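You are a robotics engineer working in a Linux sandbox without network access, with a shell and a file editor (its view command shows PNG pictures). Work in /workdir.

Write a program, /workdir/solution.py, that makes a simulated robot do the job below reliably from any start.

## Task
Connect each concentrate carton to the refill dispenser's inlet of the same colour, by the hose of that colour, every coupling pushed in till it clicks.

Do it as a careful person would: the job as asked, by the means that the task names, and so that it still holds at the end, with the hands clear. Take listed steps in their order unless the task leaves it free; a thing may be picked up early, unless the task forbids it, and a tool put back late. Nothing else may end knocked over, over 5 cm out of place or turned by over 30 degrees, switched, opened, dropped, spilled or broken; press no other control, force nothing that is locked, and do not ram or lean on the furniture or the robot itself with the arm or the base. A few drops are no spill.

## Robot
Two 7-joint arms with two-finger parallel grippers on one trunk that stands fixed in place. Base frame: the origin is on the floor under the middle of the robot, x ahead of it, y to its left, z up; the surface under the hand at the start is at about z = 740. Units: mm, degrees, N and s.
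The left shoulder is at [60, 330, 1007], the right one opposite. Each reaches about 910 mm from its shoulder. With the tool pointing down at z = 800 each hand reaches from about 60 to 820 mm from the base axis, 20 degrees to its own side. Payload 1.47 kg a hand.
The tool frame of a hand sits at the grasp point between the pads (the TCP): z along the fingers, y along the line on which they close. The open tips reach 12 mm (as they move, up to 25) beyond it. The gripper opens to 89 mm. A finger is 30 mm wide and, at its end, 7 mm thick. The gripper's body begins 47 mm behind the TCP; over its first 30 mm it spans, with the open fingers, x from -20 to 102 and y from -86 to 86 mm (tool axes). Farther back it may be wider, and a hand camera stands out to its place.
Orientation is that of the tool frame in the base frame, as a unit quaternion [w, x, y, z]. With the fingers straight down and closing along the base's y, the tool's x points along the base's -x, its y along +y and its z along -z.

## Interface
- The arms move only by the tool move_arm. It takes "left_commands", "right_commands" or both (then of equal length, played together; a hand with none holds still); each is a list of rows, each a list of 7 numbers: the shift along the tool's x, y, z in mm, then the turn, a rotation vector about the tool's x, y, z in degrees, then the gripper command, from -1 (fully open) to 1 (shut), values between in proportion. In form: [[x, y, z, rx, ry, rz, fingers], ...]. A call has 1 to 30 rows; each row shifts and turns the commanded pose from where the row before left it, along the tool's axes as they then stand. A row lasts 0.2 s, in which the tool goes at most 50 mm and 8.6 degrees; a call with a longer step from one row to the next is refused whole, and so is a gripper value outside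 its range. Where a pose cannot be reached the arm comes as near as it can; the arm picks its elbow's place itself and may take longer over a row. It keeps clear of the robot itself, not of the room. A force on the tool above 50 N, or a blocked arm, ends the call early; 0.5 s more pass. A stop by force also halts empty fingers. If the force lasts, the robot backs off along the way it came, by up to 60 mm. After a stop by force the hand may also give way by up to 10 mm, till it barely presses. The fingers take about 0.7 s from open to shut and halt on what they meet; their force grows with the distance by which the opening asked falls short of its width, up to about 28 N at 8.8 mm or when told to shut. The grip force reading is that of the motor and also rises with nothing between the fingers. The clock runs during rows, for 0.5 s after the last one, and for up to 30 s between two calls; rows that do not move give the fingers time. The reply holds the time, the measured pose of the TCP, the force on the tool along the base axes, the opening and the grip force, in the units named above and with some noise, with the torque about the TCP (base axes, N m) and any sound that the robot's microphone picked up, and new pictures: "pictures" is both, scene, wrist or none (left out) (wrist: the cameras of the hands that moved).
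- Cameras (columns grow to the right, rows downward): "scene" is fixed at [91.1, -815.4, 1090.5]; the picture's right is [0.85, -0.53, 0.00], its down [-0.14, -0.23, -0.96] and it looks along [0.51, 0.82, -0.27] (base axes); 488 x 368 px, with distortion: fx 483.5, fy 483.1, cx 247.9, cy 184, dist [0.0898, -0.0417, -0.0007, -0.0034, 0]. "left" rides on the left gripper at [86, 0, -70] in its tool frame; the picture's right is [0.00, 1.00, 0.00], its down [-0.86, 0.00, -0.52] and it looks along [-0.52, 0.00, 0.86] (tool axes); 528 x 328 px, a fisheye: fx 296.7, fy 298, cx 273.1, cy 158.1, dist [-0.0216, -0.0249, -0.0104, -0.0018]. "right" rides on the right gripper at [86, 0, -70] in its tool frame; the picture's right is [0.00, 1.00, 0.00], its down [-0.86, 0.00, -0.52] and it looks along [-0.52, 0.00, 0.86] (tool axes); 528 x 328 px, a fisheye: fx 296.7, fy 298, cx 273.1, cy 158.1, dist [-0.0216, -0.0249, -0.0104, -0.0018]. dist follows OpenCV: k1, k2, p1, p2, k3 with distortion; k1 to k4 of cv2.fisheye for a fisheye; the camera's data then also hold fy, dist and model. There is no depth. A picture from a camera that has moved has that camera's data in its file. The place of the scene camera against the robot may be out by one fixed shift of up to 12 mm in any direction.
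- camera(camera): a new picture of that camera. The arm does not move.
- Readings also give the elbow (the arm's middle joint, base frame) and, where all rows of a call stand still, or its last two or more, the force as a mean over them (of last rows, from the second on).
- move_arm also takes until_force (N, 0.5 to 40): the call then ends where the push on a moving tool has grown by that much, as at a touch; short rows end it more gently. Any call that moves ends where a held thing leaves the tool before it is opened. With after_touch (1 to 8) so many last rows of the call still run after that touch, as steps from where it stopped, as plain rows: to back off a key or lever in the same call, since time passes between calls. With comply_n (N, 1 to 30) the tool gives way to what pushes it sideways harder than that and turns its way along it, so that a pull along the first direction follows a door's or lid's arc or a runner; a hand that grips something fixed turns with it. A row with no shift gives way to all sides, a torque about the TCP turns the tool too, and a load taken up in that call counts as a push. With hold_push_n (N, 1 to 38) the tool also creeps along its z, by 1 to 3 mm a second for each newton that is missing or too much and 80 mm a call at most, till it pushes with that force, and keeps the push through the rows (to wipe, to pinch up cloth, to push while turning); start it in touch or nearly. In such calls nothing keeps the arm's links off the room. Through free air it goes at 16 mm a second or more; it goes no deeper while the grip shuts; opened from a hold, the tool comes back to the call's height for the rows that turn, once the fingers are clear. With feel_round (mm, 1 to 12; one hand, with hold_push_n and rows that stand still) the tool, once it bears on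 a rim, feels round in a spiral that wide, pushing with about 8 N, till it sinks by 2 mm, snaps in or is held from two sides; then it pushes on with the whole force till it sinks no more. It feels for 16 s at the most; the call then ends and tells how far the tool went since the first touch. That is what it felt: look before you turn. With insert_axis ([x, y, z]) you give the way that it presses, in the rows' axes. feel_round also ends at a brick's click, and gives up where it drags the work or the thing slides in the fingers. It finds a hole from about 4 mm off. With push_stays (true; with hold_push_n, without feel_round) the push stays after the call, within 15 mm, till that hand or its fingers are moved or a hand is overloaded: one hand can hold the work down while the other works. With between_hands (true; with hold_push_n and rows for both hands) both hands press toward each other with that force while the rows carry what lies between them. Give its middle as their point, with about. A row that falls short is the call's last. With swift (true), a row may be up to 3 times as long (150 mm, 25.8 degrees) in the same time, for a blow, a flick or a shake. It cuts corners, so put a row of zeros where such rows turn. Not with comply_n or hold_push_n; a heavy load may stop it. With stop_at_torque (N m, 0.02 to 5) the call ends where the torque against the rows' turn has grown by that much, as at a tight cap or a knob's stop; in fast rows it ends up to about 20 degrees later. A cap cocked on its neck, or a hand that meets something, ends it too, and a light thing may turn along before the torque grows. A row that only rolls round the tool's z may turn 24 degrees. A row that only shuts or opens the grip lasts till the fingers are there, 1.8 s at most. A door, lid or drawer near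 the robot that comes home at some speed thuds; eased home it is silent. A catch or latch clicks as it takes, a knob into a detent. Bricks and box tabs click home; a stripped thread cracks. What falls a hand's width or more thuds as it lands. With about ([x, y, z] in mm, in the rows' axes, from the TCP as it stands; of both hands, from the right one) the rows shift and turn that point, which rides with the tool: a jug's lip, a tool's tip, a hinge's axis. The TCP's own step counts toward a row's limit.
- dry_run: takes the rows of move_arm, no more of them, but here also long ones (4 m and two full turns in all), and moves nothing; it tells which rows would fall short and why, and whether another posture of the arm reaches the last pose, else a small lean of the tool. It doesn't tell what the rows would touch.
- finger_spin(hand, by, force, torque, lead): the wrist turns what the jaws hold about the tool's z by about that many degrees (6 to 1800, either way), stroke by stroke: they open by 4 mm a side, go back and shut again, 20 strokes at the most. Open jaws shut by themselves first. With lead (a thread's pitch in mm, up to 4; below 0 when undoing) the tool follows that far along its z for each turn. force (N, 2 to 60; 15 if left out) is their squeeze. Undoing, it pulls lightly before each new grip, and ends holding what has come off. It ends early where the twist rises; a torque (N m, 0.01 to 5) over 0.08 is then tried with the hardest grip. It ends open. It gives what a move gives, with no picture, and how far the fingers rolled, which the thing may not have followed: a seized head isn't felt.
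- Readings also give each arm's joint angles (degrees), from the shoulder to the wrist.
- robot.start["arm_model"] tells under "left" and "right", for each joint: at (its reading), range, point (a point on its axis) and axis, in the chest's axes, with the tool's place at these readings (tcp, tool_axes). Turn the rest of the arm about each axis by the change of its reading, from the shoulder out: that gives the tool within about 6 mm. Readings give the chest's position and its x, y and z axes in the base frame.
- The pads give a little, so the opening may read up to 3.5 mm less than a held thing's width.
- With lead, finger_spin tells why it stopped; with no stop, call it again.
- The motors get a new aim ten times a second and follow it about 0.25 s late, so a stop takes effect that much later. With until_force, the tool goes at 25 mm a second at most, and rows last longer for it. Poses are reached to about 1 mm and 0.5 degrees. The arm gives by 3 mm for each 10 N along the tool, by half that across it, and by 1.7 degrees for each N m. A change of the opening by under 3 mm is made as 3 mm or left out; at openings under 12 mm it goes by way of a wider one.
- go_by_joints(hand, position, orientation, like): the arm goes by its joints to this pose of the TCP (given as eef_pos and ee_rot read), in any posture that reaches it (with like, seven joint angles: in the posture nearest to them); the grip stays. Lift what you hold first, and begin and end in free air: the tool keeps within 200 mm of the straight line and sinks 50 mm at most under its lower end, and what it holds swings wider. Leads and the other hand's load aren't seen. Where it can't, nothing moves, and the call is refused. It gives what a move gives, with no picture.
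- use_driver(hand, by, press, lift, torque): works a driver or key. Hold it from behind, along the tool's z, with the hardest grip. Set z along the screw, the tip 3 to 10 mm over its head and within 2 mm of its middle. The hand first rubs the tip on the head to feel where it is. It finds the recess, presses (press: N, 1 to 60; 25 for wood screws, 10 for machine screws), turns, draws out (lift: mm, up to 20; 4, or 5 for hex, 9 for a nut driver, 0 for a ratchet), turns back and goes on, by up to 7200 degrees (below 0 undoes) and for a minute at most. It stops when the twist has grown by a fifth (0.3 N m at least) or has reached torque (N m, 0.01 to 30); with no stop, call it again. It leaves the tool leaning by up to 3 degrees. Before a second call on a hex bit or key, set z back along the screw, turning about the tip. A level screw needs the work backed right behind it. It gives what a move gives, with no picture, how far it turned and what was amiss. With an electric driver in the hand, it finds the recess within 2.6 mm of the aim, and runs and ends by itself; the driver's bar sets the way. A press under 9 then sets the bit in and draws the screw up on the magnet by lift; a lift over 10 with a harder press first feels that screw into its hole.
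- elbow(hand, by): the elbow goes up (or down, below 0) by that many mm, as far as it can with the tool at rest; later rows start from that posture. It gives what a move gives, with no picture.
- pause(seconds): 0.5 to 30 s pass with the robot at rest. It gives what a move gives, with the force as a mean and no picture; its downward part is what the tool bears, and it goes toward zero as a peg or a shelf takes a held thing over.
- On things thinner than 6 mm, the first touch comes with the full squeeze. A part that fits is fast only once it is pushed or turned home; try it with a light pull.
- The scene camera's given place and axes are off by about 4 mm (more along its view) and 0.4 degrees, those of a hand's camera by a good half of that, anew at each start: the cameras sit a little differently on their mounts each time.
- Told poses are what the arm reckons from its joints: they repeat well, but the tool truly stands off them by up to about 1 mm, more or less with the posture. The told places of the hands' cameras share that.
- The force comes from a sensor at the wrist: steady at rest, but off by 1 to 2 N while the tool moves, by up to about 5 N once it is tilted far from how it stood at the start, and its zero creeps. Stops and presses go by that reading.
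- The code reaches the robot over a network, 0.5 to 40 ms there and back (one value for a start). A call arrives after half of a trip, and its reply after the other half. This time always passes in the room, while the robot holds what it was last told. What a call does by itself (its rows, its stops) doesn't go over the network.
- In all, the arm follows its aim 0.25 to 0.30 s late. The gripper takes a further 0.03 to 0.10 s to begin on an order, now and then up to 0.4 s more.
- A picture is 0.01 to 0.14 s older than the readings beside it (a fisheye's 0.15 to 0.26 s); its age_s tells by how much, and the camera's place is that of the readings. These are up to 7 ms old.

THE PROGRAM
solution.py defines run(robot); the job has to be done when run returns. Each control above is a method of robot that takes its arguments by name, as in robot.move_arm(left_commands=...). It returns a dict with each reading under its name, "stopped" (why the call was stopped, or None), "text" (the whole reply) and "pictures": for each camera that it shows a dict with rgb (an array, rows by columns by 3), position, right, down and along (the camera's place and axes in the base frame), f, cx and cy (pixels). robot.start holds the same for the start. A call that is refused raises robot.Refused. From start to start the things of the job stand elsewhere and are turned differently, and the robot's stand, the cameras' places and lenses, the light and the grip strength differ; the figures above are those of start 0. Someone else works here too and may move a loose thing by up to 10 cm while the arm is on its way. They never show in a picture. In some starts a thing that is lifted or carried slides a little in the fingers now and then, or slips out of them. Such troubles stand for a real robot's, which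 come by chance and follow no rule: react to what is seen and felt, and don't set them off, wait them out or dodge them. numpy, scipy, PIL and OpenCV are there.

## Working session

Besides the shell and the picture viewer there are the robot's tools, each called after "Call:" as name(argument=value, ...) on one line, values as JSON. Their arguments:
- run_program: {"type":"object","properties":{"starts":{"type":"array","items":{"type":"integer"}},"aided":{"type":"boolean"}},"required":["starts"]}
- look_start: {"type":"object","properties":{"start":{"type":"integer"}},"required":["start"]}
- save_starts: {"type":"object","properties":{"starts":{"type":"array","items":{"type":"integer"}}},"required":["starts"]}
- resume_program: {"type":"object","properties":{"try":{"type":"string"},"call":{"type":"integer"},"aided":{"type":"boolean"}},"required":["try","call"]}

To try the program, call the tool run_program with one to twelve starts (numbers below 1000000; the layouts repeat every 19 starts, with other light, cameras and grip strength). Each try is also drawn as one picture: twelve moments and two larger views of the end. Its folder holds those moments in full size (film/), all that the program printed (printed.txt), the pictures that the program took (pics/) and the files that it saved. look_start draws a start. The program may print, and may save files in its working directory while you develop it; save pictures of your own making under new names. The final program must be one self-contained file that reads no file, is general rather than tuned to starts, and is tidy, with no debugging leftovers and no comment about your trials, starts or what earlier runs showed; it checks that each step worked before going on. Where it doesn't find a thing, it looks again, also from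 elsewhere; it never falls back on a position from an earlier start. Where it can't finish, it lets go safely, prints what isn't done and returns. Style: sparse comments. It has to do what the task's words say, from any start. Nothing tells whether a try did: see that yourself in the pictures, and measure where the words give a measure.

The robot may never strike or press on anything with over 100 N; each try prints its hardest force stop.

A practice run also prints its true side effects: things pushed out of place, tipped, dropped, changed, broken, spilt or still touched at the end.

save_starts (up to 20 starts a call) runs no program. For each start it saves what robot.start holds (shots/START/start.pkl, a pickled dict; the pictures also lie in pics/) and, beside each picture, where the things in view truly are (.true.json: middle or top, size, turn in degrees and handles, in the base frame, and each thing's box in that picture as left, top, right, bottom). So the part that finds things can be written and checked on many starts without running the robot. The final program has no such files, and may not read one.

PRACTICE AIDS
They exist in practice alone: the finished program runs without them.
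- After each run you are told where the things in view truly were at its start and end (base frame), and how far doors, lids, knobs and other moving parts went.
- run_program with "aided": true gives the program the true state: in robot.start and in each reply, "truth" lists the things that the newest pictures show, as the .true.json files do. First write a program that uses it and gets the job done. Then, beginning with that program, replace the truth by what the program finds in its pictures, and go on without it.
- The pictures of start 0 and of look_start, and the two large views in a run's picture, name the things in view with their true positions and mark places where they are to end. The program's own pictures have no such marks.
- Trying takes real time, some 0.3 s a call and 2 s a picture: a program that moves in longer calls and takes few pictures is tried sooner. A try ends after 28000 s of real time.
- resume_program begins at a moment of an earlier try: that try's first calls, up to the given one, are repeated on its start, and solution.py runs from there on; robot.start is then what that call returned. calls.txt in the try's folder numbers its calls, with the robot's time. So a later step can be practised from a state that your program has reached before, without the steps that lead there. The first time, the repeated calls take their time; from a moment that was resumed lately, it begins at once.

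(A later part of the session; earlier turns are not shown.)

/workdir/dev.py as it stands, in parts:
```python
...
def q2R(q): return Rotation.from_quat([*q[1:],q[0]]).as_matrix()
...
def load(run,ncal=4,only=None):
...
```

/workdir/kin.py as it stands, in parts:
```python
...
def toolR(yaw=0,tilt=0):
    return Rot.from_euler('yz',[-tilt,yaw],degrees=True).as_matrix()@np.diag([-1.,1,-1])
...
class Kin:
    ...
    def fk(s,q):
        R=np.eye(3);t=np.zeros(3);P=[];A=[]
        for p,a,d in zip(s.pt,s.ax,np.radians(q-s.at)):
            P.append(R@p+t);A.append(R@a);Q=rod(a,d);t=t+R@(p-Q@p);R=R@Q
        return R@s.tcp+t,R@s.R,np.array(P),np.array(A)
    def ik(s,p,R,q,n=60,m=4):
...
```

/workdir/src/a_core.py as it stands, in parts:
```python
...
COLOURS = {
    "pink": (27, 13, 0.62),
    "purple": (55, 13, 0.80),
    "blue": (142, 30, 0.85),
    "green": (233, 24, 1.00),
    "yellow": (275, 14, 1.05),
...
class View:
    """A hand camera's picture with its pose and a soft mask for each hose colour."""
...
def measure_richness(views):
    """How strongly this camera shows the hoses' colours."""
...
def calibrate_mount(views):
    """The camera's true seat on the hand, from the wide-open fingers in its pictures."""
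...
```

View /workdir/v/a.png

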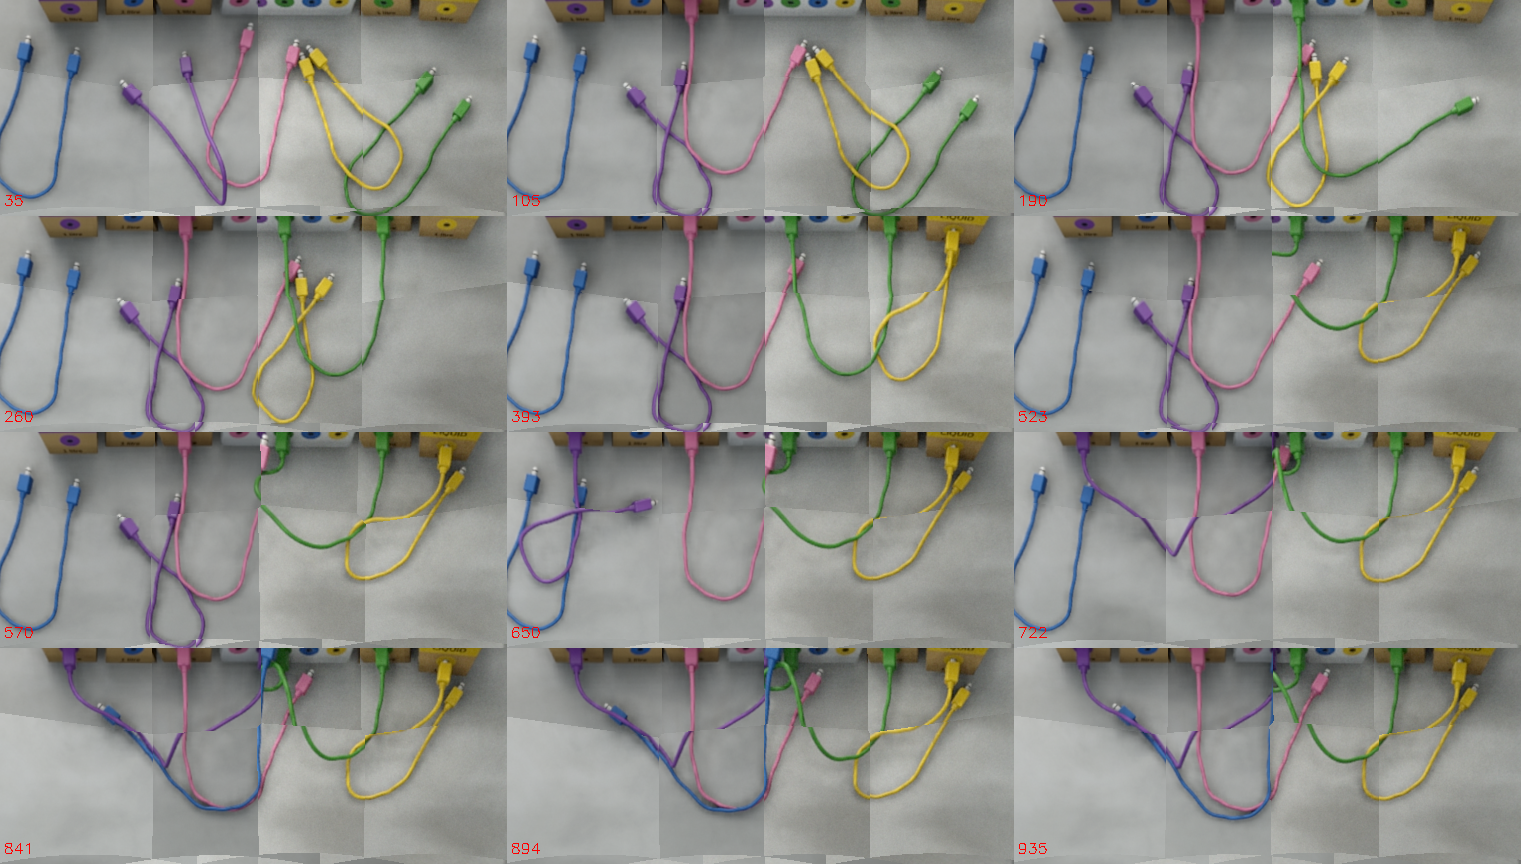

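```bash
cd /workdir; which gcc cc g++ clang; python3 - <<'E'
import pickle,numpy as np
np.set_printoptions(precision=2,suppress=True,linewidth=160)
d=pickle.load(open('shots/1/start.pkl','rb'))
for h in ('left','right'):
    print(h,d['arm_model'][h]['range'])
from kin import *
ch=np.array(d['chest position']);K={h:Kin(d['arm_model'][h],ch) for h in('left','right')}
for h in K:
    c,R,P,A=K[h].fk(np.zeros(7));print(h,c,'\n',R,'\n',P,'\n',A)
L=pickle.load(open('runs/010_start7/log.pkl','rb'))
for i,(n,k,r) in enumerate(L):
    if n=='dry_run' and i<500: print(i,{a:b for a,b in r.items() if a!='text'})
print(L[60][2]['text'])
E
```

```text
left [[-175.0, 175.0], [-116.0, 118.0], [-175.0, 175.0], [-3.0, 181.0], [-175.0, 175.0], [-95.0, 178.0], [-175.0, 175.0]]
right [[-175.0, 175.0], [-116.0, 118.0], [-175.0, 175.0], [-3.0, 181.0], [-175.0, 175.0], [-95.0, 178.0], [-175.0, 175.0]]
left [ -41.42  329.97 1888.99] 
 [[-1. -0.  0.]
 [ 0. -1.  0.]
 [ 0.  0.  1.]] 
 [[  59.8   329.9  1006.8 ]
 [  59.8   329.9  1006.8 ]
 [  59.83  329.92 1299.8 ]
 [ 112.28  329.91 1299.76]
 [  34.7   329.98 1642.18]
 [  34.7   329.98 1642.18]
 [ -41.4   329.96 1739.19]] 
 [[ 0.  0. -1.]
 [ 0.  1.  0.]
 [ 0.  0. -1.]
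 [ 0.  1. -0.]
 [ 0. -0. -1.]
 [ 0.  1. -0.]
 [-0. -0. -1.]]
right [ -41.2  -330.09 1889.12] 
 [[-1. -0. -0.]
 [ 0. -1. -0.]
 [-0. -0.  1.]] 
 [[  59.8  -330.1  1006.8 ]
 [  59.8  -330.1  1006.8 ]
 [  59.8  -330.09 1299.84]
 [ 112.29 -330.08 1299.79]
 [  34.73 -330.1  1642.36]
 [  34.73 -330.1  1642.36]
 [ -41.24 -330.1  1739.32]] 
 [[ 0.  0.  1.]
 [ 0.  1.  0.]
 [ 0. -0.  1.]
 [ 0.  1.  0.]
 [-0. -0.  1.]
 [ 0.  1.  0.]
 [-0. -0.  1.]]
37 {'stopped': None, 'every row is in reach': '', 'truth': [{'name': 'purple hose', 'centre': [479.0, 92.0, 746.0], 'corners': [[392.0, 120.0, 747.0], [407.0, 48.0, 749.0], [593.0, 67.0, 749.0], [590.0, 126.0, 749.0]], 'top_z': 749.0}, {'name': 'purple hose coupling', 'centre': [612.0, 125.0, 749.0], 'size': [18.0, 18.0, 49.0], 'yaw': -91.0, 'tilt': 90, 'foot_top_z': [740.0, 758.0]}, {'name': 'purple hose coupling', 'centre': [615.0, 69.0, 749.0], 'size': [18.0, 18.0, 49.0], 'yaw': -84.0, 'tilt': 90, 'foot_top_z': [740.0, 758.0]}, {'name': 'blue hose', 'centre': [505.0, 268.0, 744.0], 'corners': [[429.0, 299.0, 743.0], [435.0, 216.0, 743.0], [622.0, 242.0, 749.0], [612.0, 322.0, 749.0]], 'top_z': 749.0}, {'name': 'blue hose coupling', 'centre': [635.0, 324.0, 749.0], 'size': [18.0, 18.0, 49.0], 'yaw': -83.0, 'tilt': 90, 'foot_top_z': [740.0, 758.0]}, {'name': 'blue hose coupling', 'centre': [644.0, 245.0, 749.0], 'size': [18.0, 18.0, 49.0], 'yaw': -83.0, 'tilt': 90, 'foot_top_z': [740.0, 758.0]}, {'name': 'pink hose', 'centre': [488.0, 66.0, 746.0], 'corners': [[402.0, 33.0, 746.0], [588.0, 29.0, 750.0], [611.0, 89.0, 749.0], [421.0, 108.0, 743.0]], 'top_z': 750.0}, {'name': 'pink hose coupling', 'centre': [634.0, 88.0, 749.0], 'size': [18.0, 18.0, 49.0], 'yaw': -93.0, 'tilt': 90, 'foot_top_z': [740.0, 758.0]}, {'name': 'pink hose coupling',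 'centre': [611.0, 30.0, 749.0], 'size': [18.0, 18.0, 49.0], 'yaw': -87.0, 'tilt': 89, 'foot_top_z': [740.0, 759.0]}, {'name': 'green hose', 'centre': [473.0, -215.0, 744.0], 'corners': [[384.0, -211.0, 743.0], [562.0, -296.0, 749.0], [593.0, -222.0, 749.0], [409.0, -155.0, 743.0]], 'top_z': 749.0}, {'name': 'green hose coupling', 'centre': [582.0, -305.0, 749.0], 'size': [18.0, 18.0, 49.0], 'yaw': -113.0, 'tilt': 90, 'foot_top_z': [740.0, 758.0]}, {'name': 'green hose coupling', 'centre': [614.0, -231.0, 749.0], 'size': [18.0, 18.0, 49.0], 'yaw': -113.0, 'tilt': 90, 'foot_top_z': [740.0, 758.0]}, {'name': 'yellow hose', 'centre': [503.0, -43.0, 744.0], 'corners': [[421.0, -46.0, 743.0], [588.0, -127.0, 749.0], [619.0, -62.0, 749.0], [434.0, 22.0, 743.0]], 'top_z': 749.0}, {'name': 'yellow hose coupling', 'centre': [608.0, -137.0, 749.0], 'size': [18.0, 18.0, 49.0], 'yaw': -118.0, 'tilt': 90, 'foot_top_z': [740.0, 758.0]}, {'name': 'yellow hose coupling', 'centre': [639.0, -72.0, 749.0], 'size': [18.0, 18.0, 49.0], 'yaw': -116.0, 'tilt': 90, 'foot_top_z': [740.0, 758.0]}], 'pictures': {}}
105 {'stopped': None, 'every row is in reach': '', 'truth': [{'name': 'purple hose', 'centre': [479.0, 92.0, 745.0], 'corners': [[392.0, 120.0, 746.0], [407.0, 48.0, 749.0], [593.0, 67.0, 749.0], [590.0, 126.0, 749.0]], 'top_z': 749.0}, {'name': 'purple hose coupling', 'centre': [612.0, 125.0, 749.0], 'size': [18.0, 18.0, 49.0], 'yaw': -91.0, 'tilt': 90, 'foot_top_z': [740.0, 758.0]}, {'name': 'purple hose coupling', 'centre': [615.0, 69.0, 749.0], 'size': [18.0, 18.0, 49.0], 'yaw': -84.0, 'tilt': 90, 'foot_top_z': [740.0, 758.0]}, {'name': 'blue hose', 'centre': [505.0, 268.0, 744.0], 'corners': [[429.0, 299.0, 743.0], [435.0, 216.0, 743.0], [622.0, 242.0, 749.0], [612.0, 322.0, 749.0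]], 'top_z': 749.0}, {'name': 'blue hose coupling', 'centre': [635.0, 324.0, 749.0], 'size': [18.0, 18.0, 49.0], 'yaw': -83.0, 'tilt': 90, 'foot_top_z': [740.0, 758.0]}, {'name': 'blue hose coupling', 'centre': [644.0, 245.0, 749.0], 'size': [18.0, 18.0, 49.0], 'yaw': -83.0, 'tilt': 90, 'foot_top_z': [740.0, 758.0]}, {'name': 'pink hose', 'centre': [489.0, 65.0, 744.0], 'corners': [[406.0, 32.0, 743.0], [592.0, 23.0, 749.0], [611.0, 89.0, 749.0], [421.0, 108.0, 743.0]], 'top_z': 749.0}, {'name': 'pink hose coupling', 'centre': [633.0, 88.0, 749.0], 'size': [18.0, 18.0, 49.0], 'yaw': -94.0, 'tilt': 90, 'foot_top_z': [740.0, 758.0]}, {'name': 'pink hose coupling', 'centre': [614.0, 24.0, 749.0], 'size': [18.0, 18.0, 49.0], 'yaw': -88.0, 'tilt': 90, 'foot_top_z': [740.0, 758.0]}, {'name': 'green hose', 'centre': [473.0, -215.0, 744.0], 'corners': [[384.0, -211.0, 743.0], [562.0, -296.0, 749.0], [593.0, -222.0, 749.0], [409.0, -155.0, 743.0]], 'top_z': 749.0}, {'name': 'green hose coupling', 'centre': [582.0, -305.0, 749.0], 'size': [18.0, 18.0, 49.0], 'yaw': -113.0, 'tilt': 90, 'foot_top_z': [740.0, 758.0]}, {'name': 'green hose coupling', 'centre': [614.0, -231.0, 749.0], 'size': [18.0, 18.0, 49.0], 'yaw': -113.0, 'tilt': 90, 'foot_top_z': [740.0, 758.0]}, {'name': 'yellow hose', 'centre': [544.0, -187.0, 754.0], 'corners': [[458.0, -168.0, 749.0], [482.0, -240.0, 750.0], [666.0, -255.0, 781.0], [639.0, -83.0, 749.0]], 'top_z': 781.0}, {'name': 'yellow hose coupling', 'centre': [689.0, -255.0, 780.0], 'size': [18.0, 18.0, 49.0], 'yaw': -90.0, 'tilt': 89, 'foot_top_z': [771.0, 790.0]}, {'name': 'yellow hose coupling', 'centre': [659.0, -73.0, 749.0], 'size': [18.0, 18.0, 49.0], 'yaw': -65.0, 'tilt': 90, 'foot_top_z': [740.0, 758.0]}], 'pictures': {}}
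173 {'stopped': None, 'every row is in reach': '', 'truth': [{'name': 'purple hose', 'centre': [479.0, 92.0, 745.0], 'corners': [[392.0, 120.0, 746.0], [407.0, 48.0, 749.0], [593.0, 67.0, 749.0], [590.0, 126.0, 749.0]], 'top_z': 749.0}, {'name': 'purple hose coupling', 'centre': [612.0, 125.0, 749.0], 'size': [18.0, 18.0, 49.0], 'yaw': -91.0, 'tilt': 90, 'foot_top_z': [740.0, 758.0]}, {'name': 'purple hose coupling', 'centre': [615.0, 69.0, 749.0], 'size': [18.0, 18.0, 49.0], 'yaw': -84.0, 'tilt': 90, 'foot_top_z': [740.0, 758.0]}, {'name': 'blue hose', 'centre': [505.0, 268.0, 744.0], 'corners': [[429.0, 299.0, 743.0], [435.0, 216.0, 743.0], [622.0, 242.0, 749.0], [612.0, 322.0, 749.0]], 'top_z': 749.0}, {'name': 'blue hose coupling', 'centre': [635.0, 324.0, 749.0], 'size': [18.0, 18.0, 49.0], 'yaw': -83.0, 'tilt': 90, 'foot_top_z': [740.0, 758.0]}, {'name': 'blue hose coupling', 'centre': [644.0, 245.0, 749.0], 'size': [18.0, 18.0, 49.0], 'yaw': -83.0, 'tilt': 90, 'foot_top_z': [740.0, 758.0]}, {'name': 'pink hose', 'centre': [489.0, 65.0, 744.0], 'corners': [[406.0, 32.0, 743.0], [592.0, 23.0, 749.0], [611.0, 89.0, 749.0], [421.0, 108.0, 743.0]], 'top_z': 749.0}, {'name': 'pink hose coupling', 'centre': [633.0, 88.0, 749.0], 'size': [18.0, 18.0, 49.0], 'yaw': -94.0, 'tilt': 90, 'foot_top_z': [740.0, 758.0]}, {'name': 'pink hose coupling', 'centre': [614.0, 24.0, 749.0], 'size': [18.0, 18.0, 49.0], 'yaw': -88.0, 'tilt': 90, 'foot_top_z': [740.0, 758.0]}, {'name': 'green hose', 'centre': [473.0, -215.0, 744.0], 'corners': [[384.0, -211.0, 743.0], [562.0, -296.0, 749.0], [593.0, -222.0, 749.0], [409.0, -155.0, 743.0]], 'top_z': 749.0}, {'name': 'green hose coupling', 'centre': [582.0, -305.0, 749.0], 'size': [18.0, 18.0, 49.0], 'yaw': -113.0, 'tilt': 90, 'foot_top_z': [740.0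, 758.0]}, {'name': 'green hose coupling', 'centre': [614.0, -231.0, 749.0], 'size': [18.0, 18.0, 49.0], 'yaw': -113.0, 'tilt': 90, 'foot_top_z': [740.0, 758.0]}, {'name': 'yellow hose', 'centre': [556.0, -172.0, 762.0], 'corners': [[482.0, -135.0, 752.0], [492.0, -222.0, 750.0], [666.0, -255.0, 780.0], [665.0, -85.0, 780.0]], 'top_z': 780.0}, {'name': 'yellow hose coupling', 'centre': [689.0, -255.0, 780.0], 'size': [18.0, 18.0, 49.0], 'yaw': -90.0, 'tilt': 90, 'foot_top_z': [771.0, 789.0]}, {'name': 'yellow hose coupling', 'centre': [688.0, -85.0, 780.0], 'size': [18.0, 18.0, 49.0], 'yaw': -90.0, 'tilt': 90, 'foot_top_z': [771.0, 789.0]}], 'pictures': {}}
238 {'stopped': None, 'every row is in reach': '', 'truth': [{'name': 'purple hose', 'centre': [515.0, 94.0, 746.0], 'corners': [[422.0, 108.0, 744.0], [456.0, 42.0, 749.0], [641.0, 74.0, 749.0], [613.0, 138.0, 749.0]], 'top_z': 750.0}, {'name': 'purple hose coupling', 'centre': [635.0, 137.0, 749.0], 'size': [18.0, 18.0, 49.0], 'yaw': -91.0, 'tilt': 90, 'foot_top_z': [740.0, 758.0]}, {'name': 'purple hose coupling', 'centre': [663.0, 77.0, 749.0], 'size': [18.0, 18.0, 49.0], 'yaw': -83.0, 'tilt': 90, 'foot_top_z': [740.0, 758.0]}, {'name': 'blue hose', 'centre': [505.0, 268.0, 744.0], 'corners': [[429.0, 299.0, 743.0], [435.0, 216.0, 743.0], [622.0, 242.0, 749.0], [612.0, 322.0, 749.0]], 'top_z': 749.0}, {'name': 'blue hose coupling', 'centre': [635.0, 324.0, 749.0], 'size': [18.0, 18.0, 49.0], 'yaw': -83.0, 'tilt': 90, 'foot_top_z': [740.0, 758.0]}, {'name': 'blue hose coupling', 'centre': [644.0, 245.0, 749.0], 'size': [18.0, 18.0, 49.0], 'yaw': -83.0, 'tilt': 90, 'foot_top_z': [740.0, 758.0]}, {'name': 'pink hose', 'centre': [539.0, 85.0, 752.0], 'corners': [[453.0, 106.0, 743.0], [471.0, 36.0, 744.0], [665.0, 75.0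, 780.0], [632.0, 115.0, 749.0]], 'top_z': 780.0}, {'name': 'pink hose coupling', 'centre': [655.0, 112.0, 749.0], 'size': [18.0, 18.0, 49.0], 'yaw': -97.0, 'tilt': 90, 'foot_top_z': [740.0, 758.0]}, {'name': 'pink hose coupling', 'centre': [687.0, 75.0, 780.0], 'size': [18.0, 18.0, 49.0], 'yaw': -90.0, 'tilt': 90, 'foot_top_z': [771.0, 789.0]}, {'name': 'green hose', 'centre': [473.0, -215.0, 744.0], 'corners': [[384.0, -211.0, 743.0], [562.0, -296.0, 749.0], [593.0, -222.0, 749.0], [409.0, -155.0, 743.0]], 'top_z': 749.0}, {'name': 'green hose coupling', 'centre': [582.0, -305.0, 749.0], 'size': [18.0, 18.0, 49.0], 'yaw': -113.0, 'tilt': 90, 'foot_top_z': [740.0, 758.0]}, {'name': 'green hose coupling', 'centre': [614.0, -231.0, 749.0], 'size': [18.0, 18.0, 49.0], 'yaw': -113.0, 'tilt': 90, 'foot_top_z': [740.0, 758.0]}, {'name': 'yellow hose', 'centre': [556.0, -172.0, 762.0], 'corners': [[482.0, -135.0, 751.0], [492.0, -222.0, 750.0], [666.0, -255.0, 780.0], [665.0, -86.0, 780.0]], 'top_z': 780.0}, {'name': 'yellow hose coupling', 'centre': [689.0, -255.0, 780.0], 'size': [18.0, 18.0, 49.0], 'yaw': -91.0, 'tilt': 90, 'foot_top_z': [771.0, 789.0]}, {'name': 'yellow hose coupling', 'centre': [688.0, -85.0, 780.0], 'size': [18.0, 18.0, 49.0], 'yaw': -89.0, 'tilt': 90, 'foot_top_z': [771.0, 789.0]}], 'pictures': {}}
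288 {'stopped': None, 'every row is in reach': '', 'truth': [{'name': 'purple hose', 'centre': [515.0, 94.0, 745.0], 'corners': [[422.0, 108.0, 744.0], [456.0, 42.0, 749.0], [641.0, 74.0, 749.0], [613.0, 138.0, 749.0]], 'top_z': 749.0}, {'name': 'purple hose coupling', 'centre': [636.0, 138.0, 749.0], 'size': [18.0, 18.0, 49.0], 'yaw': -91.0, 'tilt': 90, 'foot_top_z': [740.0, 758.0]}, {'name': 'purple hose coupling', 'centre': [663.0, 77.0, 749.0], 'size': [18.0, 18.0, 49.0], 'yaw': -83.0, 'tilt': 90, 'foot_top_z': [740.0, 758.0]}, {'name': 'blue hose', 'centre': [530.0, 69.0, 749.0], 'corners': [[462.0, 101.0, 754.0], [477.0, 5.0, 750.0], [655.0, -30.0, 749.0], [602.0, 214.0, 749.0]], 'top_z': 755.0}, {'name': 'blue hose coupling', 'centre': [616.0, 231.0, 749.0], 'size': [18.0, 18.0, 49.0], 'yaw': -40.0, 'tilt': 90, 'foot_top_z': [740.0, 758.0]}, {'name': 'blue hose coupling', 'centre': [676.0, -38.0, 749.0], 'size': [18.0, 18.0, 49.0], 'yaw': -111.0, 'tilt': 90, 'foot_top_z': [740.0, 758.0]}, {'name': 'pink hose', 'centre': [539.0, 85.0, 751.0], 'corners': [[453.0, 106.0, 743.0], [471.0, 36.0, 743.0], [665.0, 75.0, 780.0], [633.0, 115.0, 749.0]], 'top_z': 780.0}, {'name': 'pink hose coupling', 'centre': [655.0, 112.0, 749.0], 'size': [18.0, 18.0, 49.0], 'yaw': -97.0, 'tilt': 90, 'foot_top_z': [740.0, 758.0]}, {'name': 'pink hose coupling', 'centre': [687.0, 75.0, 780.0], 'size': [18.0, 18.0, 49.0], 'yaw': -90.0, 'tilt': 90, 'foot_top_z': [771.0, 789.0]}, {'name': 'green hose', 'centre': [473.0, -215.0, 744.0], 'corners': [[384.0, -211.0, 743.0], [562.0, -296.0, 749.0], [593.0, -222.0, 749.0], [409.0, -155.0, 743.0]], 'top_z': 749.0}, {'name': 'green hose coupling', 'centre': [582.0, -305.0, 749.0], 'size': [18.0, 18.0, 49.0], 'yaw': -113.0, 'tilt': 90, 'foot_top_z': [740.0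, 758.0]}, {'name': 'green hose coupling', 'centre': [614.0, -231.0, 749.0], 'size': [18.0, 18.0, 49.0], 'yaw': -113.0, 'tilt': 90, 'foot_top_z': [740.0, 758.0]}, {'name': 'yellow hose', 'centre': [556.0, -172.0, 762.0], 'corners': [[482.0, -135.0, 751.0], [492.0, -222.0, 750.0], [666.0, -255.0, 780.0], [665.0, -86.0, 780.0]], 'top_z': 780.0}, {'name': 'yellow hose coupling', 'centre': [689.0, -255.0, 780.0], 'size': [18.0, 18.0, 49.0], 'yaw': -91.0, 'tilt': 90, 'foot_top_z': [771.0, 789.0]}, {'name': 'yellow hose coupling', 'centre': [688.0, -85.0, 780.0], 'size': [18.0, 18.0, 49.0], 'yaw': -89.0, 'tilt': 91, 'foot_top_z': [771.0, 789.0]}], 'pictures': {}}
394 {'stopped': None, 'every row is in reach': '', 'truth': [{'name': 'purple hose', 'centre': [515.0, 94.0, 745.0], 'corners': [[422.0, 108.0, 744.0], [456.0, 42.0, 749.0], [641.0, 74.0, 749.0], [613.0, 138.0, 749.0]], 'top_z': 749.0}, {'name': 'purple hose coupling', 'centre': [636.0, 138.0, 749.0], 'size': [18.0, 18.0, 49.0], 'yaw': -91.0, 'tilt': 90, 'foot_top_z': [740.0, 758.0]}, {'name': 'purple hose coupling', 'centre': [663.0, 77.0, 749.0], 'size': [18.0, 18.0, 49.0], 'yaw': -83.0, 'tilt': 90, 'foot_top_z': [740.0, 758.0]}, {'name': 'blue hose', 'centre': [530.0, 69.0, 749.0], 'corners': [[462.0, 101.0, 754.0], [477.0, 5.0, 750.0], [655.0, -30.0, 749.0], [602.0, 214.0, 749.0]], 'top_z': 755.0}, {'name': 'blue hose coupling', 'centre': [616.0, 231.0, 749.0], 'size': [18.0, 18.0, 49.0], 'yaw': -40.0, 'tilt': 90, 'foot_top_z': [740.0, 758.0]}, {'name': 'blue hose coupling', 'centre': [676.0, -38.0, 749.0], 'size': [18.0, 18.0, 49.0], 'yaw': -111.0, 'tilt': 90, 'foot_top_z': [740.0, 758.0]}, {'name': 'pink hose', 'centre': [539.0, 85.0, 751.0], 'corners': [[453.0, 106.0, 743.0], [471.0, 36.0, 743.0], [665.0, 75.0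, 780.0], [633.0, 115.0, 749.0]], 'top_z': 780.0}, {'name': 'pink hose coupling', 'centre': [655.0, 112.0, 749.0], 'size': [18.0, 18.0, 49.0], 'yaw': -97.0, 'tilt': 90, 'foot_top_z': [740.0, 758.0]}, {'name': 'pink hose coupling', 'centre': [687.0, 75.0, 780.0], 'size': [18.0, 18.0, 49.0], 'yaw': -90.0, 'tilt': 91, 'foot_top_z': [770.0, 789.0]}, {'name': 'green hose', 'centre': [539.0, -173.0, 752.0], 'corners': [[453.0, -151.0, 743.0], [459.0, -211.0, 746.0], [665.0, -173.0, 780.0], [665.0, -173.0, 780.0]], 'top_z': 780.0}, {'name': 'green hose coupling', 'centre': [687.0, -173.0, 780.0], 'size': [18.0, 18.0, 49.0], 'yaw': -90.0, 'tilt': 91, 'foot_top_z': [770.0, 789.0]}, {'name': 'green hose coupling', 'centre': [652.0, -170.0, 749.0], 'size': [18.0, 18.0, 49.0], 'yaw': -107.0, 'tilt': 90, 'foot_top_z': [740.0, 758.0]}, {'name': 'yellow hose', 'centre': [557.0, -170.0, 760.0], 'corners': [[482.0, -133.0, 750.0], [493.0, -219.0, 744.0], [666.0, -255.0, 779.0], [665.0, -86.0, 779.0]], 'top_z': 779.0}, {'name': 'yellow hose coupling', 'centre': [689.0, -255.0, 780.0], 'size': [18.0, 18.0, 49.0], 'yaw': -91.0, 'tilt': 91, 'foot_top_z': [770.0, 789.0]}, {'name': 'yellow hose coupling', 'centre': [688.0, -85.0, 780.0], 'size': [18.0, 18.0, 49.0], 'yaw': -89.0, 'tilt': 91, 'foot_top_z': [770.0, 789.0]}], 'pictures': {}}
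440 {'stopped': None, 'every row is in reach': '', 'truth': [{'name': 'purple hose', 'centre': [515.0, 94.0, 745.0], 'corners': [[422.0, 108.0, 744.0], [456.0, 42.0, 749.0], [641.0, 74.0, 749.0], [613.0, 138.0, 749.0]], 'top_z': 749.0}, {'name': 'purple hose coupling', 'centre': [636.0, 138.0, 749.0], 'size': [18.0, 18.0, 49.0], 'yaw': -91.0, 'tilt': 90, 'foot_top_z': [740.0, 758.0]}, {'name': 'purple hose coupling', 'centre': [663.0, 77.0, 749.0], 'size': [18.0, 18.0, 49.0], 'yaw': -83.0, 'tilt': 90, 'foot_top_z': [740.0, 758.0]}, {'name': 'blue hose', 'centre': [530.0, 69.0, 749.0], 'corners': [[462.0, 101.0, 754.0], [477.0, 5.0, 750.0], [655.0, -30.0, 749.0], [602.0, 214.0, 749.0]], 'top_z': 755.0}, {'name': 'blue hose coupling', 'centre': [616.0, 231.0, 749.0], 'size': [18.0, 18.0, 49.0], 'yaw': -40.0, 'tilt': 90, 'foot_top_z': [740.0, 758.0]}, {'name': 'blue hose coupling', 'centre': [676.0, -38.0, 749.0], 'size': [18.0, 18.0, 49.0], 'yaw': -111.0, 'tilt': 90, 'foot_top_z': [740.0, 758.0]}, {'name': 'pink hose', 'centre': [539.0, 85.0, 751.0], 'corners': [[454.0, 106.0, 743.0], [471.0, 36.0, 743.0], [665.0, 75.0, 780.0], [633.0, 115.0, 749.0]], 'top_z': 780.0}, {'name': 'pink hose coupling', 'centre': [655.0, 113.0, 749.0], 'size': [18.0, 18.0, 49.0], 'yaw': -97.0, 'tilt': 90, 'foot_top_z': [740.0, 758.0]}, {'name': 'pink hose coupling', 'centre': [687.0, 75.0, 780.0], 'size': [18.0, 18.0, 49.0], 'yaw': -90.0, 'tilt': 91, 'foot_top_z': [770.0, 789.0]}, {'name': 'green hose', 'centre': [542.0, -115.0, 753.0], 'corners': [[454.0, -84.0, 743.0], [460.0, -139.0, 748.0], [656.0, -144.0, 780.0], [646.0, -121.0, 749.0]], 'top_z': 780.0}, {'name': 'green hose coupling', 'centre': [678.0, -147.0, 780.0], 'size': [18.0, 18.0, 49.0], 'yaw': -98.0, 'tilt': 90, 'foot_top_z': [769.0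, 791.0]}, {'name': 'green hose coupling', 'centre': [666.0, -129.0, 749.0], 'size': [18.0, 18.0, 49.0], 'yaw': -113.0, 'tilt': 90, 'foot_top_z': [740.0, 758.0]}, {'name': 'yellow hose', 'centre': [557.0, -168.0, 759.0], 'corners': [[482.0, -129.0, 745.0], [493.0, -216.0, 747.0], [666.0, -255.0, 779.0], [665.0, -86.0, 779.0]], 'top_z': 779.0}, {'name': 'yellow hose coupling', 'centre': [689.0, -255.0, 780.0], 'size': [18.0, 18.0, 49.0], 'yaw': -91.0, 'tilt': 91, 'foot_top_z': [770.0, 789.0]}, {'name': 'yellow hose coupling', 'centre': [688.0, -85.0, 780.0], 'size': [18.0, 18.0, 49.0], 'yaw': -89.0, 'tilt': 91, 'foot_top_z': [770.0, 789.0]}], 'pictures': {}}
486 {'stopped': None, 'every row is in reach': '', 'truth': [{'name': 'purple hose', 'centre': [514.0, 93.0, 745.0], 'corners': [[421.0, 109.0, 744.0], [453.0, 42.0, 749.0], [638.0, 73.0, 749.0], [613.0, 138.0, 749.0]], 'top_z': 749.0}, {'name': 'purple hose coupling', 'centre': [636.0, 138.0, 749.0], 'size': [18.0, 18.0, 49.0], 'yaw': -91.0, 'tilt': 90, 'foot_top_z': [740.0, 758.0]}, {'name': 'purple hose coupling', 'centre': [661.0, 75.0, 749.0], 'size': [18.0, 18.0, 49.0], 'yaw': -84.0, 'tilt': 90, 'foot_top_z': [740.0, 758.0]}, {'name': 'blue hose', 'centre': [530.0, 69.0, 749.0], 'corners': [[461.0, 102.0, 754.0], [477.0, 5.0, 750.0], [655.0, -29.0, 749.0], [602.0, 214.0, 749.0]], 'top_z': 755.0}, {'name': 'blue hose coupling', 'centre': [616.0, 231.0, 749.0], 'size': [18.0, 18.0, 49.0], 'yaw': -40.0, 'tilt': 90, 'foot_top_z': [740.0, 758.0]}, {'name': 'blue hose coupling', 'centre': [676.0, -37.0, 749.0], 'size': [18.0, 18.0, 49.0], 'yaw': -110.0, 'tilt': 90, 'foot_top_z': [740.0, 758.0]}, {'name': 'pink hose', 'centre': [542.0, 85.0, 752.0], 'corners': [[458.0, 107.0, 743.0], [471.0, 36.0, 743.0], [664.0, 75.0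, 782.0], [638.0, 119.0, 749.0]], 'top_z': 782.0}, {'name': 'pink hose coupling', 'centre': [661.0, 117.0, 749.0], 'size': [18.0, 18.0, 49.0], 'yaw': -95.0, 'tilt': 90, 'foot_top_z': [740.0, 758.0]}, {'name': 'pink hose coupling', 'centre': [687.0, 75.0, 781.0], 'size': [18.0, 18.0, 49.0], 'yaw': -89.0, 'tilt': 88, 'foot_top_z': [771.0, 791.0]}, {'name': 'green hose', 'centre': [542.0, -115.0, 753.0], 'corners': [[454.0, -84.0, 743.0], [460.0, -139.0, 748.0], [656.0, -144.0, 780.0], [646.0, -121.0, 749.0]], 'top_z': 780.0}, {'name': 'green hose coupling', 'centre': [678.0, -147.0, 780.0], 'size': [18.0, 18.0, 49.0], 'yaw': -98.0, 'tilt': 90, 'foot_top_z': [769.0, 791.0]}, {'name': 'green hose coupling', 'centre': [666.0, -129.0, 749.0], 'size': [18.0, 18.0, 49.0], 'yaw': -113.0, 'tilt': 90, 'foot_top_z': [740.0, 758.0]}, {'name': 'yellow hose', 'centre': [557.0, -168.0, 759.0], 'corners': [[482.0, -129.0, 745.0], [493.0, -216.0, 747.0], [666.0, -255.0, 779.0], [665.0, -86.0, 779.0]], 'top_z': 779.0}, {'name': 'yellow hose coupling', 'centre': [689.0, -255.0, 780.0], 'size': [18.0, 18.0, 49.0], 'yaw': -91.0, 'tilt': 91, 'foot_top_z': [770.0, 789.0]}, {'name': 'yellow hose coupling', 'centre': [688.0, -85.0, 780.0], 'size': [18.0, 18.0, 49.0], 'yaw': -89.0, 'tilt': 91, 'foot_top_z': [770.0, 789.0]}], 'pictures': {}}
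takenwhich: no gcc in (/usr/local/sbin:/usr/local/bin:/usr/sbin:/usr/bin:/sbin:/bin)
which: no cc in (/usr/local/sbin:/usr/local/bin:/usr/sbin:/usr/bin:/sbin:/bin)
which: no g++ in (/usr/local/sbin:/usr/local/bin:/usr/sbin:/usr/bin:/sbin:/bin)
which: no clang in (/usr/local/sbin:/usr/local/bin:/usr/sbin:/usr/bin:/sbin:/bin)
```

```bash
cd /workdir; cat > k2.py <<'E'
from kin import *
np.set_printoptions(precision=0,suppress=True,linewidth=160)
d=pickle.load(open('shots/1/start.pkl','rb'));ch=np.array(d['chest position'])
K={h:Kin(d['arm_model'][h],ch) for h in('left','right')}
k=K['right'];rng=np.random.default_rng(0)
for p in ([600,-300,775],[600,0,775],[470,-100,775]):
    S=[]
    for _ in range(150):
        q=k.ik(np.array(p,float),toolR(0,12),rng.uniform(k.lim[:,0]+10,k.lim[:,1]-10),n=80)
        if q is not None:
            e=k.fk(q)[2][3]
            if e[2]>1080: S.append(np.r_[q,e])
    S=np.array(S);print(p)
    # cluster by sign of j2 and |j5|>90
    for a in (S[:,1]<0,S[:,1]>=0):
        for b in (abs(S[:,4])<90,abs(S[:,4])>=90):
            T=S[a&b]
            if len(T):
                T=T[np.argsort(T[:,8])];print(T[np.linspace(0,len(T)-1,min(4,len(T))).astype(int)]);print()
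E
python3 k2.py; python3 - <<'E'
import pickle,numpy as np
np.set_printoptions(precision=0,suppress=True,linewidth=160)
L=pickle.load(open('/workdir/runs/010_start7/log.pkl','rb'))
for i,(n,k,r) in enumerate(L[:120]):
    if n=='move_arm' and 'right_commands' in k and i%2==0: print(i,np.array(r['right_eef_pos']),np.array(r['right_joint angles']),np.array(r['right_elbow']),r['time'])
E
```

```text
[600, -300, 775]
[[ 117.  -65. -104.  117.  -83.   59. -128.  229. -548. 1119.]
 [ 124.  -49. -117.  118.  -69.   44. -132.  231. -499. 1183.]
 [ 141.  -33. -138.  121.  -47.   29. -144.  232. -424. 1231.]
 [-119.  -46.  120.  118.   64.   40.  141.  211. -154. 1193.]]

[[ 149.  -62. -117.   89.  111.  -59.   49.  315. -429. 1123.]
 [ 150.  -60. -120.   89.  114.  -57.   48.  314. -423. 1130.]
 [-171.  -45.  170.   82. -171.  -41.   -4.  303. -300. 1176.]
 [-138.  -71.  105.   90. -101.  -67.  -46.  302. -178. 1088.]]

[[ -59.   54.   68.  118.  -74.   49. -130.  230. -519. 1161.]
 [  -2.   25.    5.  124.   -7.   20. -171.  230. -331. 1251.]
 [  21.   26.  -17.  123.   17.   21.  171.  226. -281. 1249.]
 [  71.   69.  -78.  117.   85.   62.  135.  199.  -85. 1101.]]

[[ -27.   56.   54.   88.  121.  -53.   45.  312. -409. 1143.]
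 [  -0.   45.    7.   82.  171.  -41.   10.  304. -325. 1177.]
 [  10.   45.  -10.   82. -170.  -41.   -4.  302. -299. 1176.]
 [  40.   65.  -67.   89. -108.  -61.  -43.  301. -192. 1113.]]

[600, 0, 775]
[[ 165.  -67. -112.   93.  -78.   65. -107.  340. -355. 1105.]
 [-171.  -43. -152.   96.  -40.   40. -121.  287. -268. 1188.]
 [-155.  -39. -171.   97.  -21.   35. -132.  261. -227. 1200.]
 [-110.  -50.  136.   96.   40.   40. -170.  181. -110. 1166.]]

[[ -15.   68.   69.   93.  -79.   66. -107.  341. -357. 1101.]
 [  12.   42.   25.   96.  -37.   39. -123.  283. -261. 1191.]
 [  45.   40.  -14.   98.    3.   33. -148.  230. -179. 1199.]
 [  71.   51.  -46.   96.   42.   41. -171.  178. -105. 1162.]]

[470, -100, 775]
[[ 135.  -61. -100.  131.  -86.   63.  -95.  282. -477. 1140.]
 [-160.  -16. -171.  137.  -26.   19. -127.  179. -279. 1274.]
 [-109.  -20.  143.  138.   16.   17. -159.  136. -210. 1268.]
 [ -78.  -43.  113.  133.   63.   35.  169.   63. -112. 1209.]]

[[ 169.  -56. -113.  110.  105.  -59.   91.  318. -331. 1155.]
 [ 171.  -53. -116.  110.  108.  -56.   90.  311. -323. 1167.]
 [-153.  -34. -169.  103.  157.  -36.   53.  239. -227. 1221.]
 [ -98.  -70.   99.  111. -100.  -64.  -27.  148.  -61. 1098.]]

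[[ -32.   34.   62.  132.  -66.   37. -101.  239. -389. 1237.]
 [  20.   16.    9.  137.  -26.   19. -128.  179. -278. 1275.]
 [  44.   16.  -14.  138.   -9.   17. -140.  161. -249. 1275.]
 [ 100.   40.  -65.  133.   60.   32.  171.   71. -121. 1218.]]

[[  -3.   46.   54.  109.  117.  -49.   85.  293. -300. 1190.]
 [  31.   34.    5.  103.  163.  -35.   48.  234. -219. 1221.]
 [  36.   34.   -3.  102.  171.  -34.   41.  228. -210. 1221.]
 [  48.   35.  -20.  102. -171.  -34.   25.  214. -188. 1218.]]

4 [ 390. -269.  951.] [  38.  -51.  -27.  165.  -44.   42. -136.] [ -80. -472. 1228.] 6.5
6 [390. -70. 949.] [  52.  -20.   -7.  147.  -36.   38. -109.] [  33. -374. 1300.] 8.5
8 [ 330. -170.  990.] [  57.  -29.  -24.  137.   -7.   76. -142.] [  24. -424. 1287.] 10.4
10 [ 381. -419. 1030.] [  45.  -44.  -44.  131.  -29.   84. -166.] [ -39. -481. 1244.] 13.1
38 [ 606. -254.  932.] [  38.   11.  -31.  115.    6.   44. -175.] [ 156. -290. 1286.] 47.1
46 [ 597. -132.  899.] [  30.   18.   -8.  108.   -9.   47. -123.] [ 185. -265. 1269.] 53.2
48 [607. -92. 854.] [  32.   27.   -7.  103.  -10.   44. -119.] [ 214. -240. 1245.] 54.5
50 [ 569. -164.  855.] [  28.   16.   -8.  119.  -11.   38. -123.] [ 178. -275. 1275.] 55.7
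52 [ 597. -133.  824.] [  31.   25.   -9.  111.   -9.   37. -122.] [ 212. -248. 1250.] 56.9
54 [ 597. -132.  834.] [  31.   24.  -10.  111.   -9.   38. -121.] [ 207. -250. 1253.] 58.4
56 [ 598. -132.  769.] [  31.   32.   -9.  112.  -10.   30. -119.] [ 234. -235. 1229.] 63.7
58 [ 626. -254.  846.] [  11.   20.   -3.  115.   -2.   32. -170.] [ 209. -304. 1263.] 73.2
62 [ 651. -255.  803.] [   4.   29.    3.  110.   -6.   29. -168.] [ 248. -313. 1237.] 78.5
64 [ 656. -254.  802.] [   4.   30.    3.  109.   -6.   29. -168.] [ 250. -312. 1235.] 80.9
66 [ 661. -254.  803.] [   4.   31.    4.  107.   -6.   30. -168.] [ 254. -313. 1232.] 83.2
68 [ 665. -255.  802.] [   4.   32.    4.  106.   -6.   31. -168.] [ 257. -313. 1229.] 85.5
70 [ 668. -255.  801.] [   4.   32.    4.  105.   -6.   32. -168.] [ 261. -313. 1226.] 87.8
72 [ 672. -255.  801.] [   4.   33.    4.  104.   -6.   32. -168.] [ 263. -313. 1224.] 90.1
74 [ 673. -255.  801.] [   4.   33.    4.  103.   -6.   33. -168.] [ 264. -313. 1223.] 92.4
76 [ 674. -255.  801.] [   4.   34.    4.  102.   -6.   34. -168.] [ 265. -313. 1222.] 94.7
78 [ 678. -255.  801.] [   4.   34.    4.  101.   -6.   34. -169.] [ 268. -313. 1220.] 97.0
80 [ 678. -255.  800.] [   4.   34.    4.  102.   -6.   33. -169.] [ 266. -314. 1221.] 99.3
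82 [ 677. -255.  801.] [   4.   34.    4.  103.   -6.   32. -168.] [ 266. -314. 1222.] 101.7
84 [ 673. -255.  857.] [   3.   27.    5.  103.   -6.   39. -169.] [ 240. -317. 1243.] 105.4
86 [ 380. -420. 1030.] [-108.   70.  130.  129.  -48.  104. -146.] [  19. -593. 1140.] 110.5
106 [609. -86. 931.] [ -33.   58.   87.   97.  -68.   78. -118.] [ 297. -423. 1162.] 133.9
114 [650. -80. 899.] [ -30.   66.   84.   90.  -72.   75. -148.] [ 319. -419. 1124.] 140.5
116 [622. -48. 853.] [ -28.   67.   81.   95.  -75.   70. -141.] [ 325. -412. 1114.] 141.7
118 [ 658. -121.  854.] [ -35.   68.   82.   93.  -75.   71. -150.] [ 316. -444. 1108.] 143.1
```

```bash
cd /workdir; python3 - <<'E'
import pickle,numpy as np
from scipy.spatial.transform import Rotation as R
np.set_printoptions(precision=0,suppress=True,linewidth=200)
L=pickle.load(open('/workdir/runs/010_start15/log.pkl','rb'))
for i,(n,k,r) in enumerate(L):
    if n=='move_arm' and r['stopped'] and 'as much as was asked' not in r['stopped'] and 'sank' not in r['stopped']:
        print(i,r['stopped'][:150])
        for j in range(i-2,i+1):
            n,k,r=L[j]
            if n=='move_arm':
                h='right' if 'right_commands' in k else 'left'
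                T=R.from_quat(np.roll(r[h+'_ee_rot'],-1)).as_matrix()
                print('  ',j,h,np.array(r[h+'_eef_pos']),'yaw %.0f'%np.degrees(np.arctan2(-T[1,0],-T[0,0])),np.array(r[h+'_ft_force']),r[h+'_width'],np.array(r[h+'_joint angles']),np.array(r[h+'_elbow']),len(k[h+'_commands']))
print([k for k in L[60][2]])
E
grep -n "^socket\|^backed\|^--" runs/010_start15/notes.txt | sed -n '/844/,+4p'; cat runs/010_start15/printed.txt | tail -5
```

```text
851 stopped in row 6 (right hand): the force on the tool passed its limit at 65 N (the readings are from after the stop); the commanded pose is now the me
   849 right [ 469. -277.  874.] yaw -6 [ 0.  0. -0.] 88.3 [  95.  -63.  -76.  141.  -74.   72. -115.] [ 132. -581. 1149.] 2
   851 right [ 515. -253.  861.] yaw -9 [-1. -1.  2.] 0.0 [ 107.  -61.  -84.  132.  -76.   70. -111.] [ 184. -557. 1154.] 6
['stopped', 'text', 'time', 'left_eef_pos', 'left_ee_rot', 'left_ft_force', 'left_wrist_torque', 'left_width', 'left_grasp_force', 'left_joint angles', 'left_elbow', 'right_eef_pos', 'right_ee_rot', 'right_ft_force', 'right_wrist_torque', 'right_width', 'right_grasp_force', 'right_joint angles', 'right_elbow', "left joints allow a turn about the tool's z of", 'chest position', 'chest axes', 'truth', 'pictures']
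63:-- 844 right yellow [ 490.1 -273.7  746.7] -33 to -259 cost 20.1
64:socket yellow [ 547.8 -259.3  778.7] (([ 538.5, -258.3,  776.4]), (-9.1), np.float32(0.44))
65:backed -0.6389188283179692
66:socket yellow [ 537.9 -258.3  776.4] (([ 533.8, -257. ,  783.1]), (-1.4), np.float32(0.48))
71:-- 897 left pink [513.  -35.8 747.1] -33 to 76 cost 11.8
Not done: the pink socket at y = 76 mm has no hose.
Not done: the blue socket at y = -43 mm has no hose.
Not done: the yellow socket at y = -257 mm has no hose.
Not done: the yellow socket at y = -85 mm has no hose.
```

```bash
cd /workdir; cat > t12.py <<'E'
from dev import *
# cache the survey views of the old full runs as small pickles
import os
os.makedirs('cache',exist_ok=True)
for run in ('010_start0','010_start7','010_start15'):
    L=pickle.load(open(f'runs/{run}/log.pkl','rb'));G=[];last=-99;cal={'left':[],'right':[]}
    for i,(n,k,r) in enumerate(L):
        if 'left_eef_pos' in r: st=r
        if n=='camera' and k['camera']!='scene':
            h=k['camera'];a=(r['pictures'][h],np.array(st[h+'_eef_pos']),q2R(st[h+'_ee_rot']),st[h+'_width'])
            if len(cal[h])<4: cal[h].append(View(*a,np.zeros(6),1.0));continue
            if abs(st[h+'_eef_pos'][2]-990)<4:
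                if i-last>8: G.append([])
                last=i;G[-1].append((h,a,r.get('truth'),i))
    M={h:(calibrate_mount(cal[h]),measure_richness(cal[h])) for h in cal}
    print(run,{h:M[h][1] for h in M},[np.round([np.percentile(np.concatenate([v.tints[c][v.masks[c]>0] for v in cal[h]]),75) for c in COLOURS],2).tolist() for h in cal])
    for j,g in enumerate(G):
        pickle.dump((M,g),open(f'cache/{run}_{j}.pkl','wb'))
E
python3 t12.py; ls cache | wc -l
```

```text
010_start0 {'left': 1.2935035228729248, 'right': 1.2631807327270508} [[1.2899999618530273, 1.1200000047683716, 0.8999999761581421, 1.3300000429153442, 1.5], [1.3700000047683716, 1.1799999475479126, 0.75, 1.2599999904632568, 1.5]]
010_start7 {'left': 1.256406307220459, 'right': 1.2217768430709839} [[1.649999976158142, 1.2599999904632568, 0.9300000071525574, 1.100000023841858, 1.3300000429153442], [1.590000033378601, 1.2200000286102295, 0.8700000047683716, 1.1200000047683716, 1.350000023841858]]
010_start15 {'left': 1.3549548387527466, 'right': 1.2754650115966797} [[1.6100000143051147, 1.350000023841858, 1.059999942779541, 1.2699999809265137, 1.690000057220459], [1.6799999475479126, 1.2799999713897705, 1.149999976158142, 1.2599999904632568, 1.5800000429153442]]
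48
```

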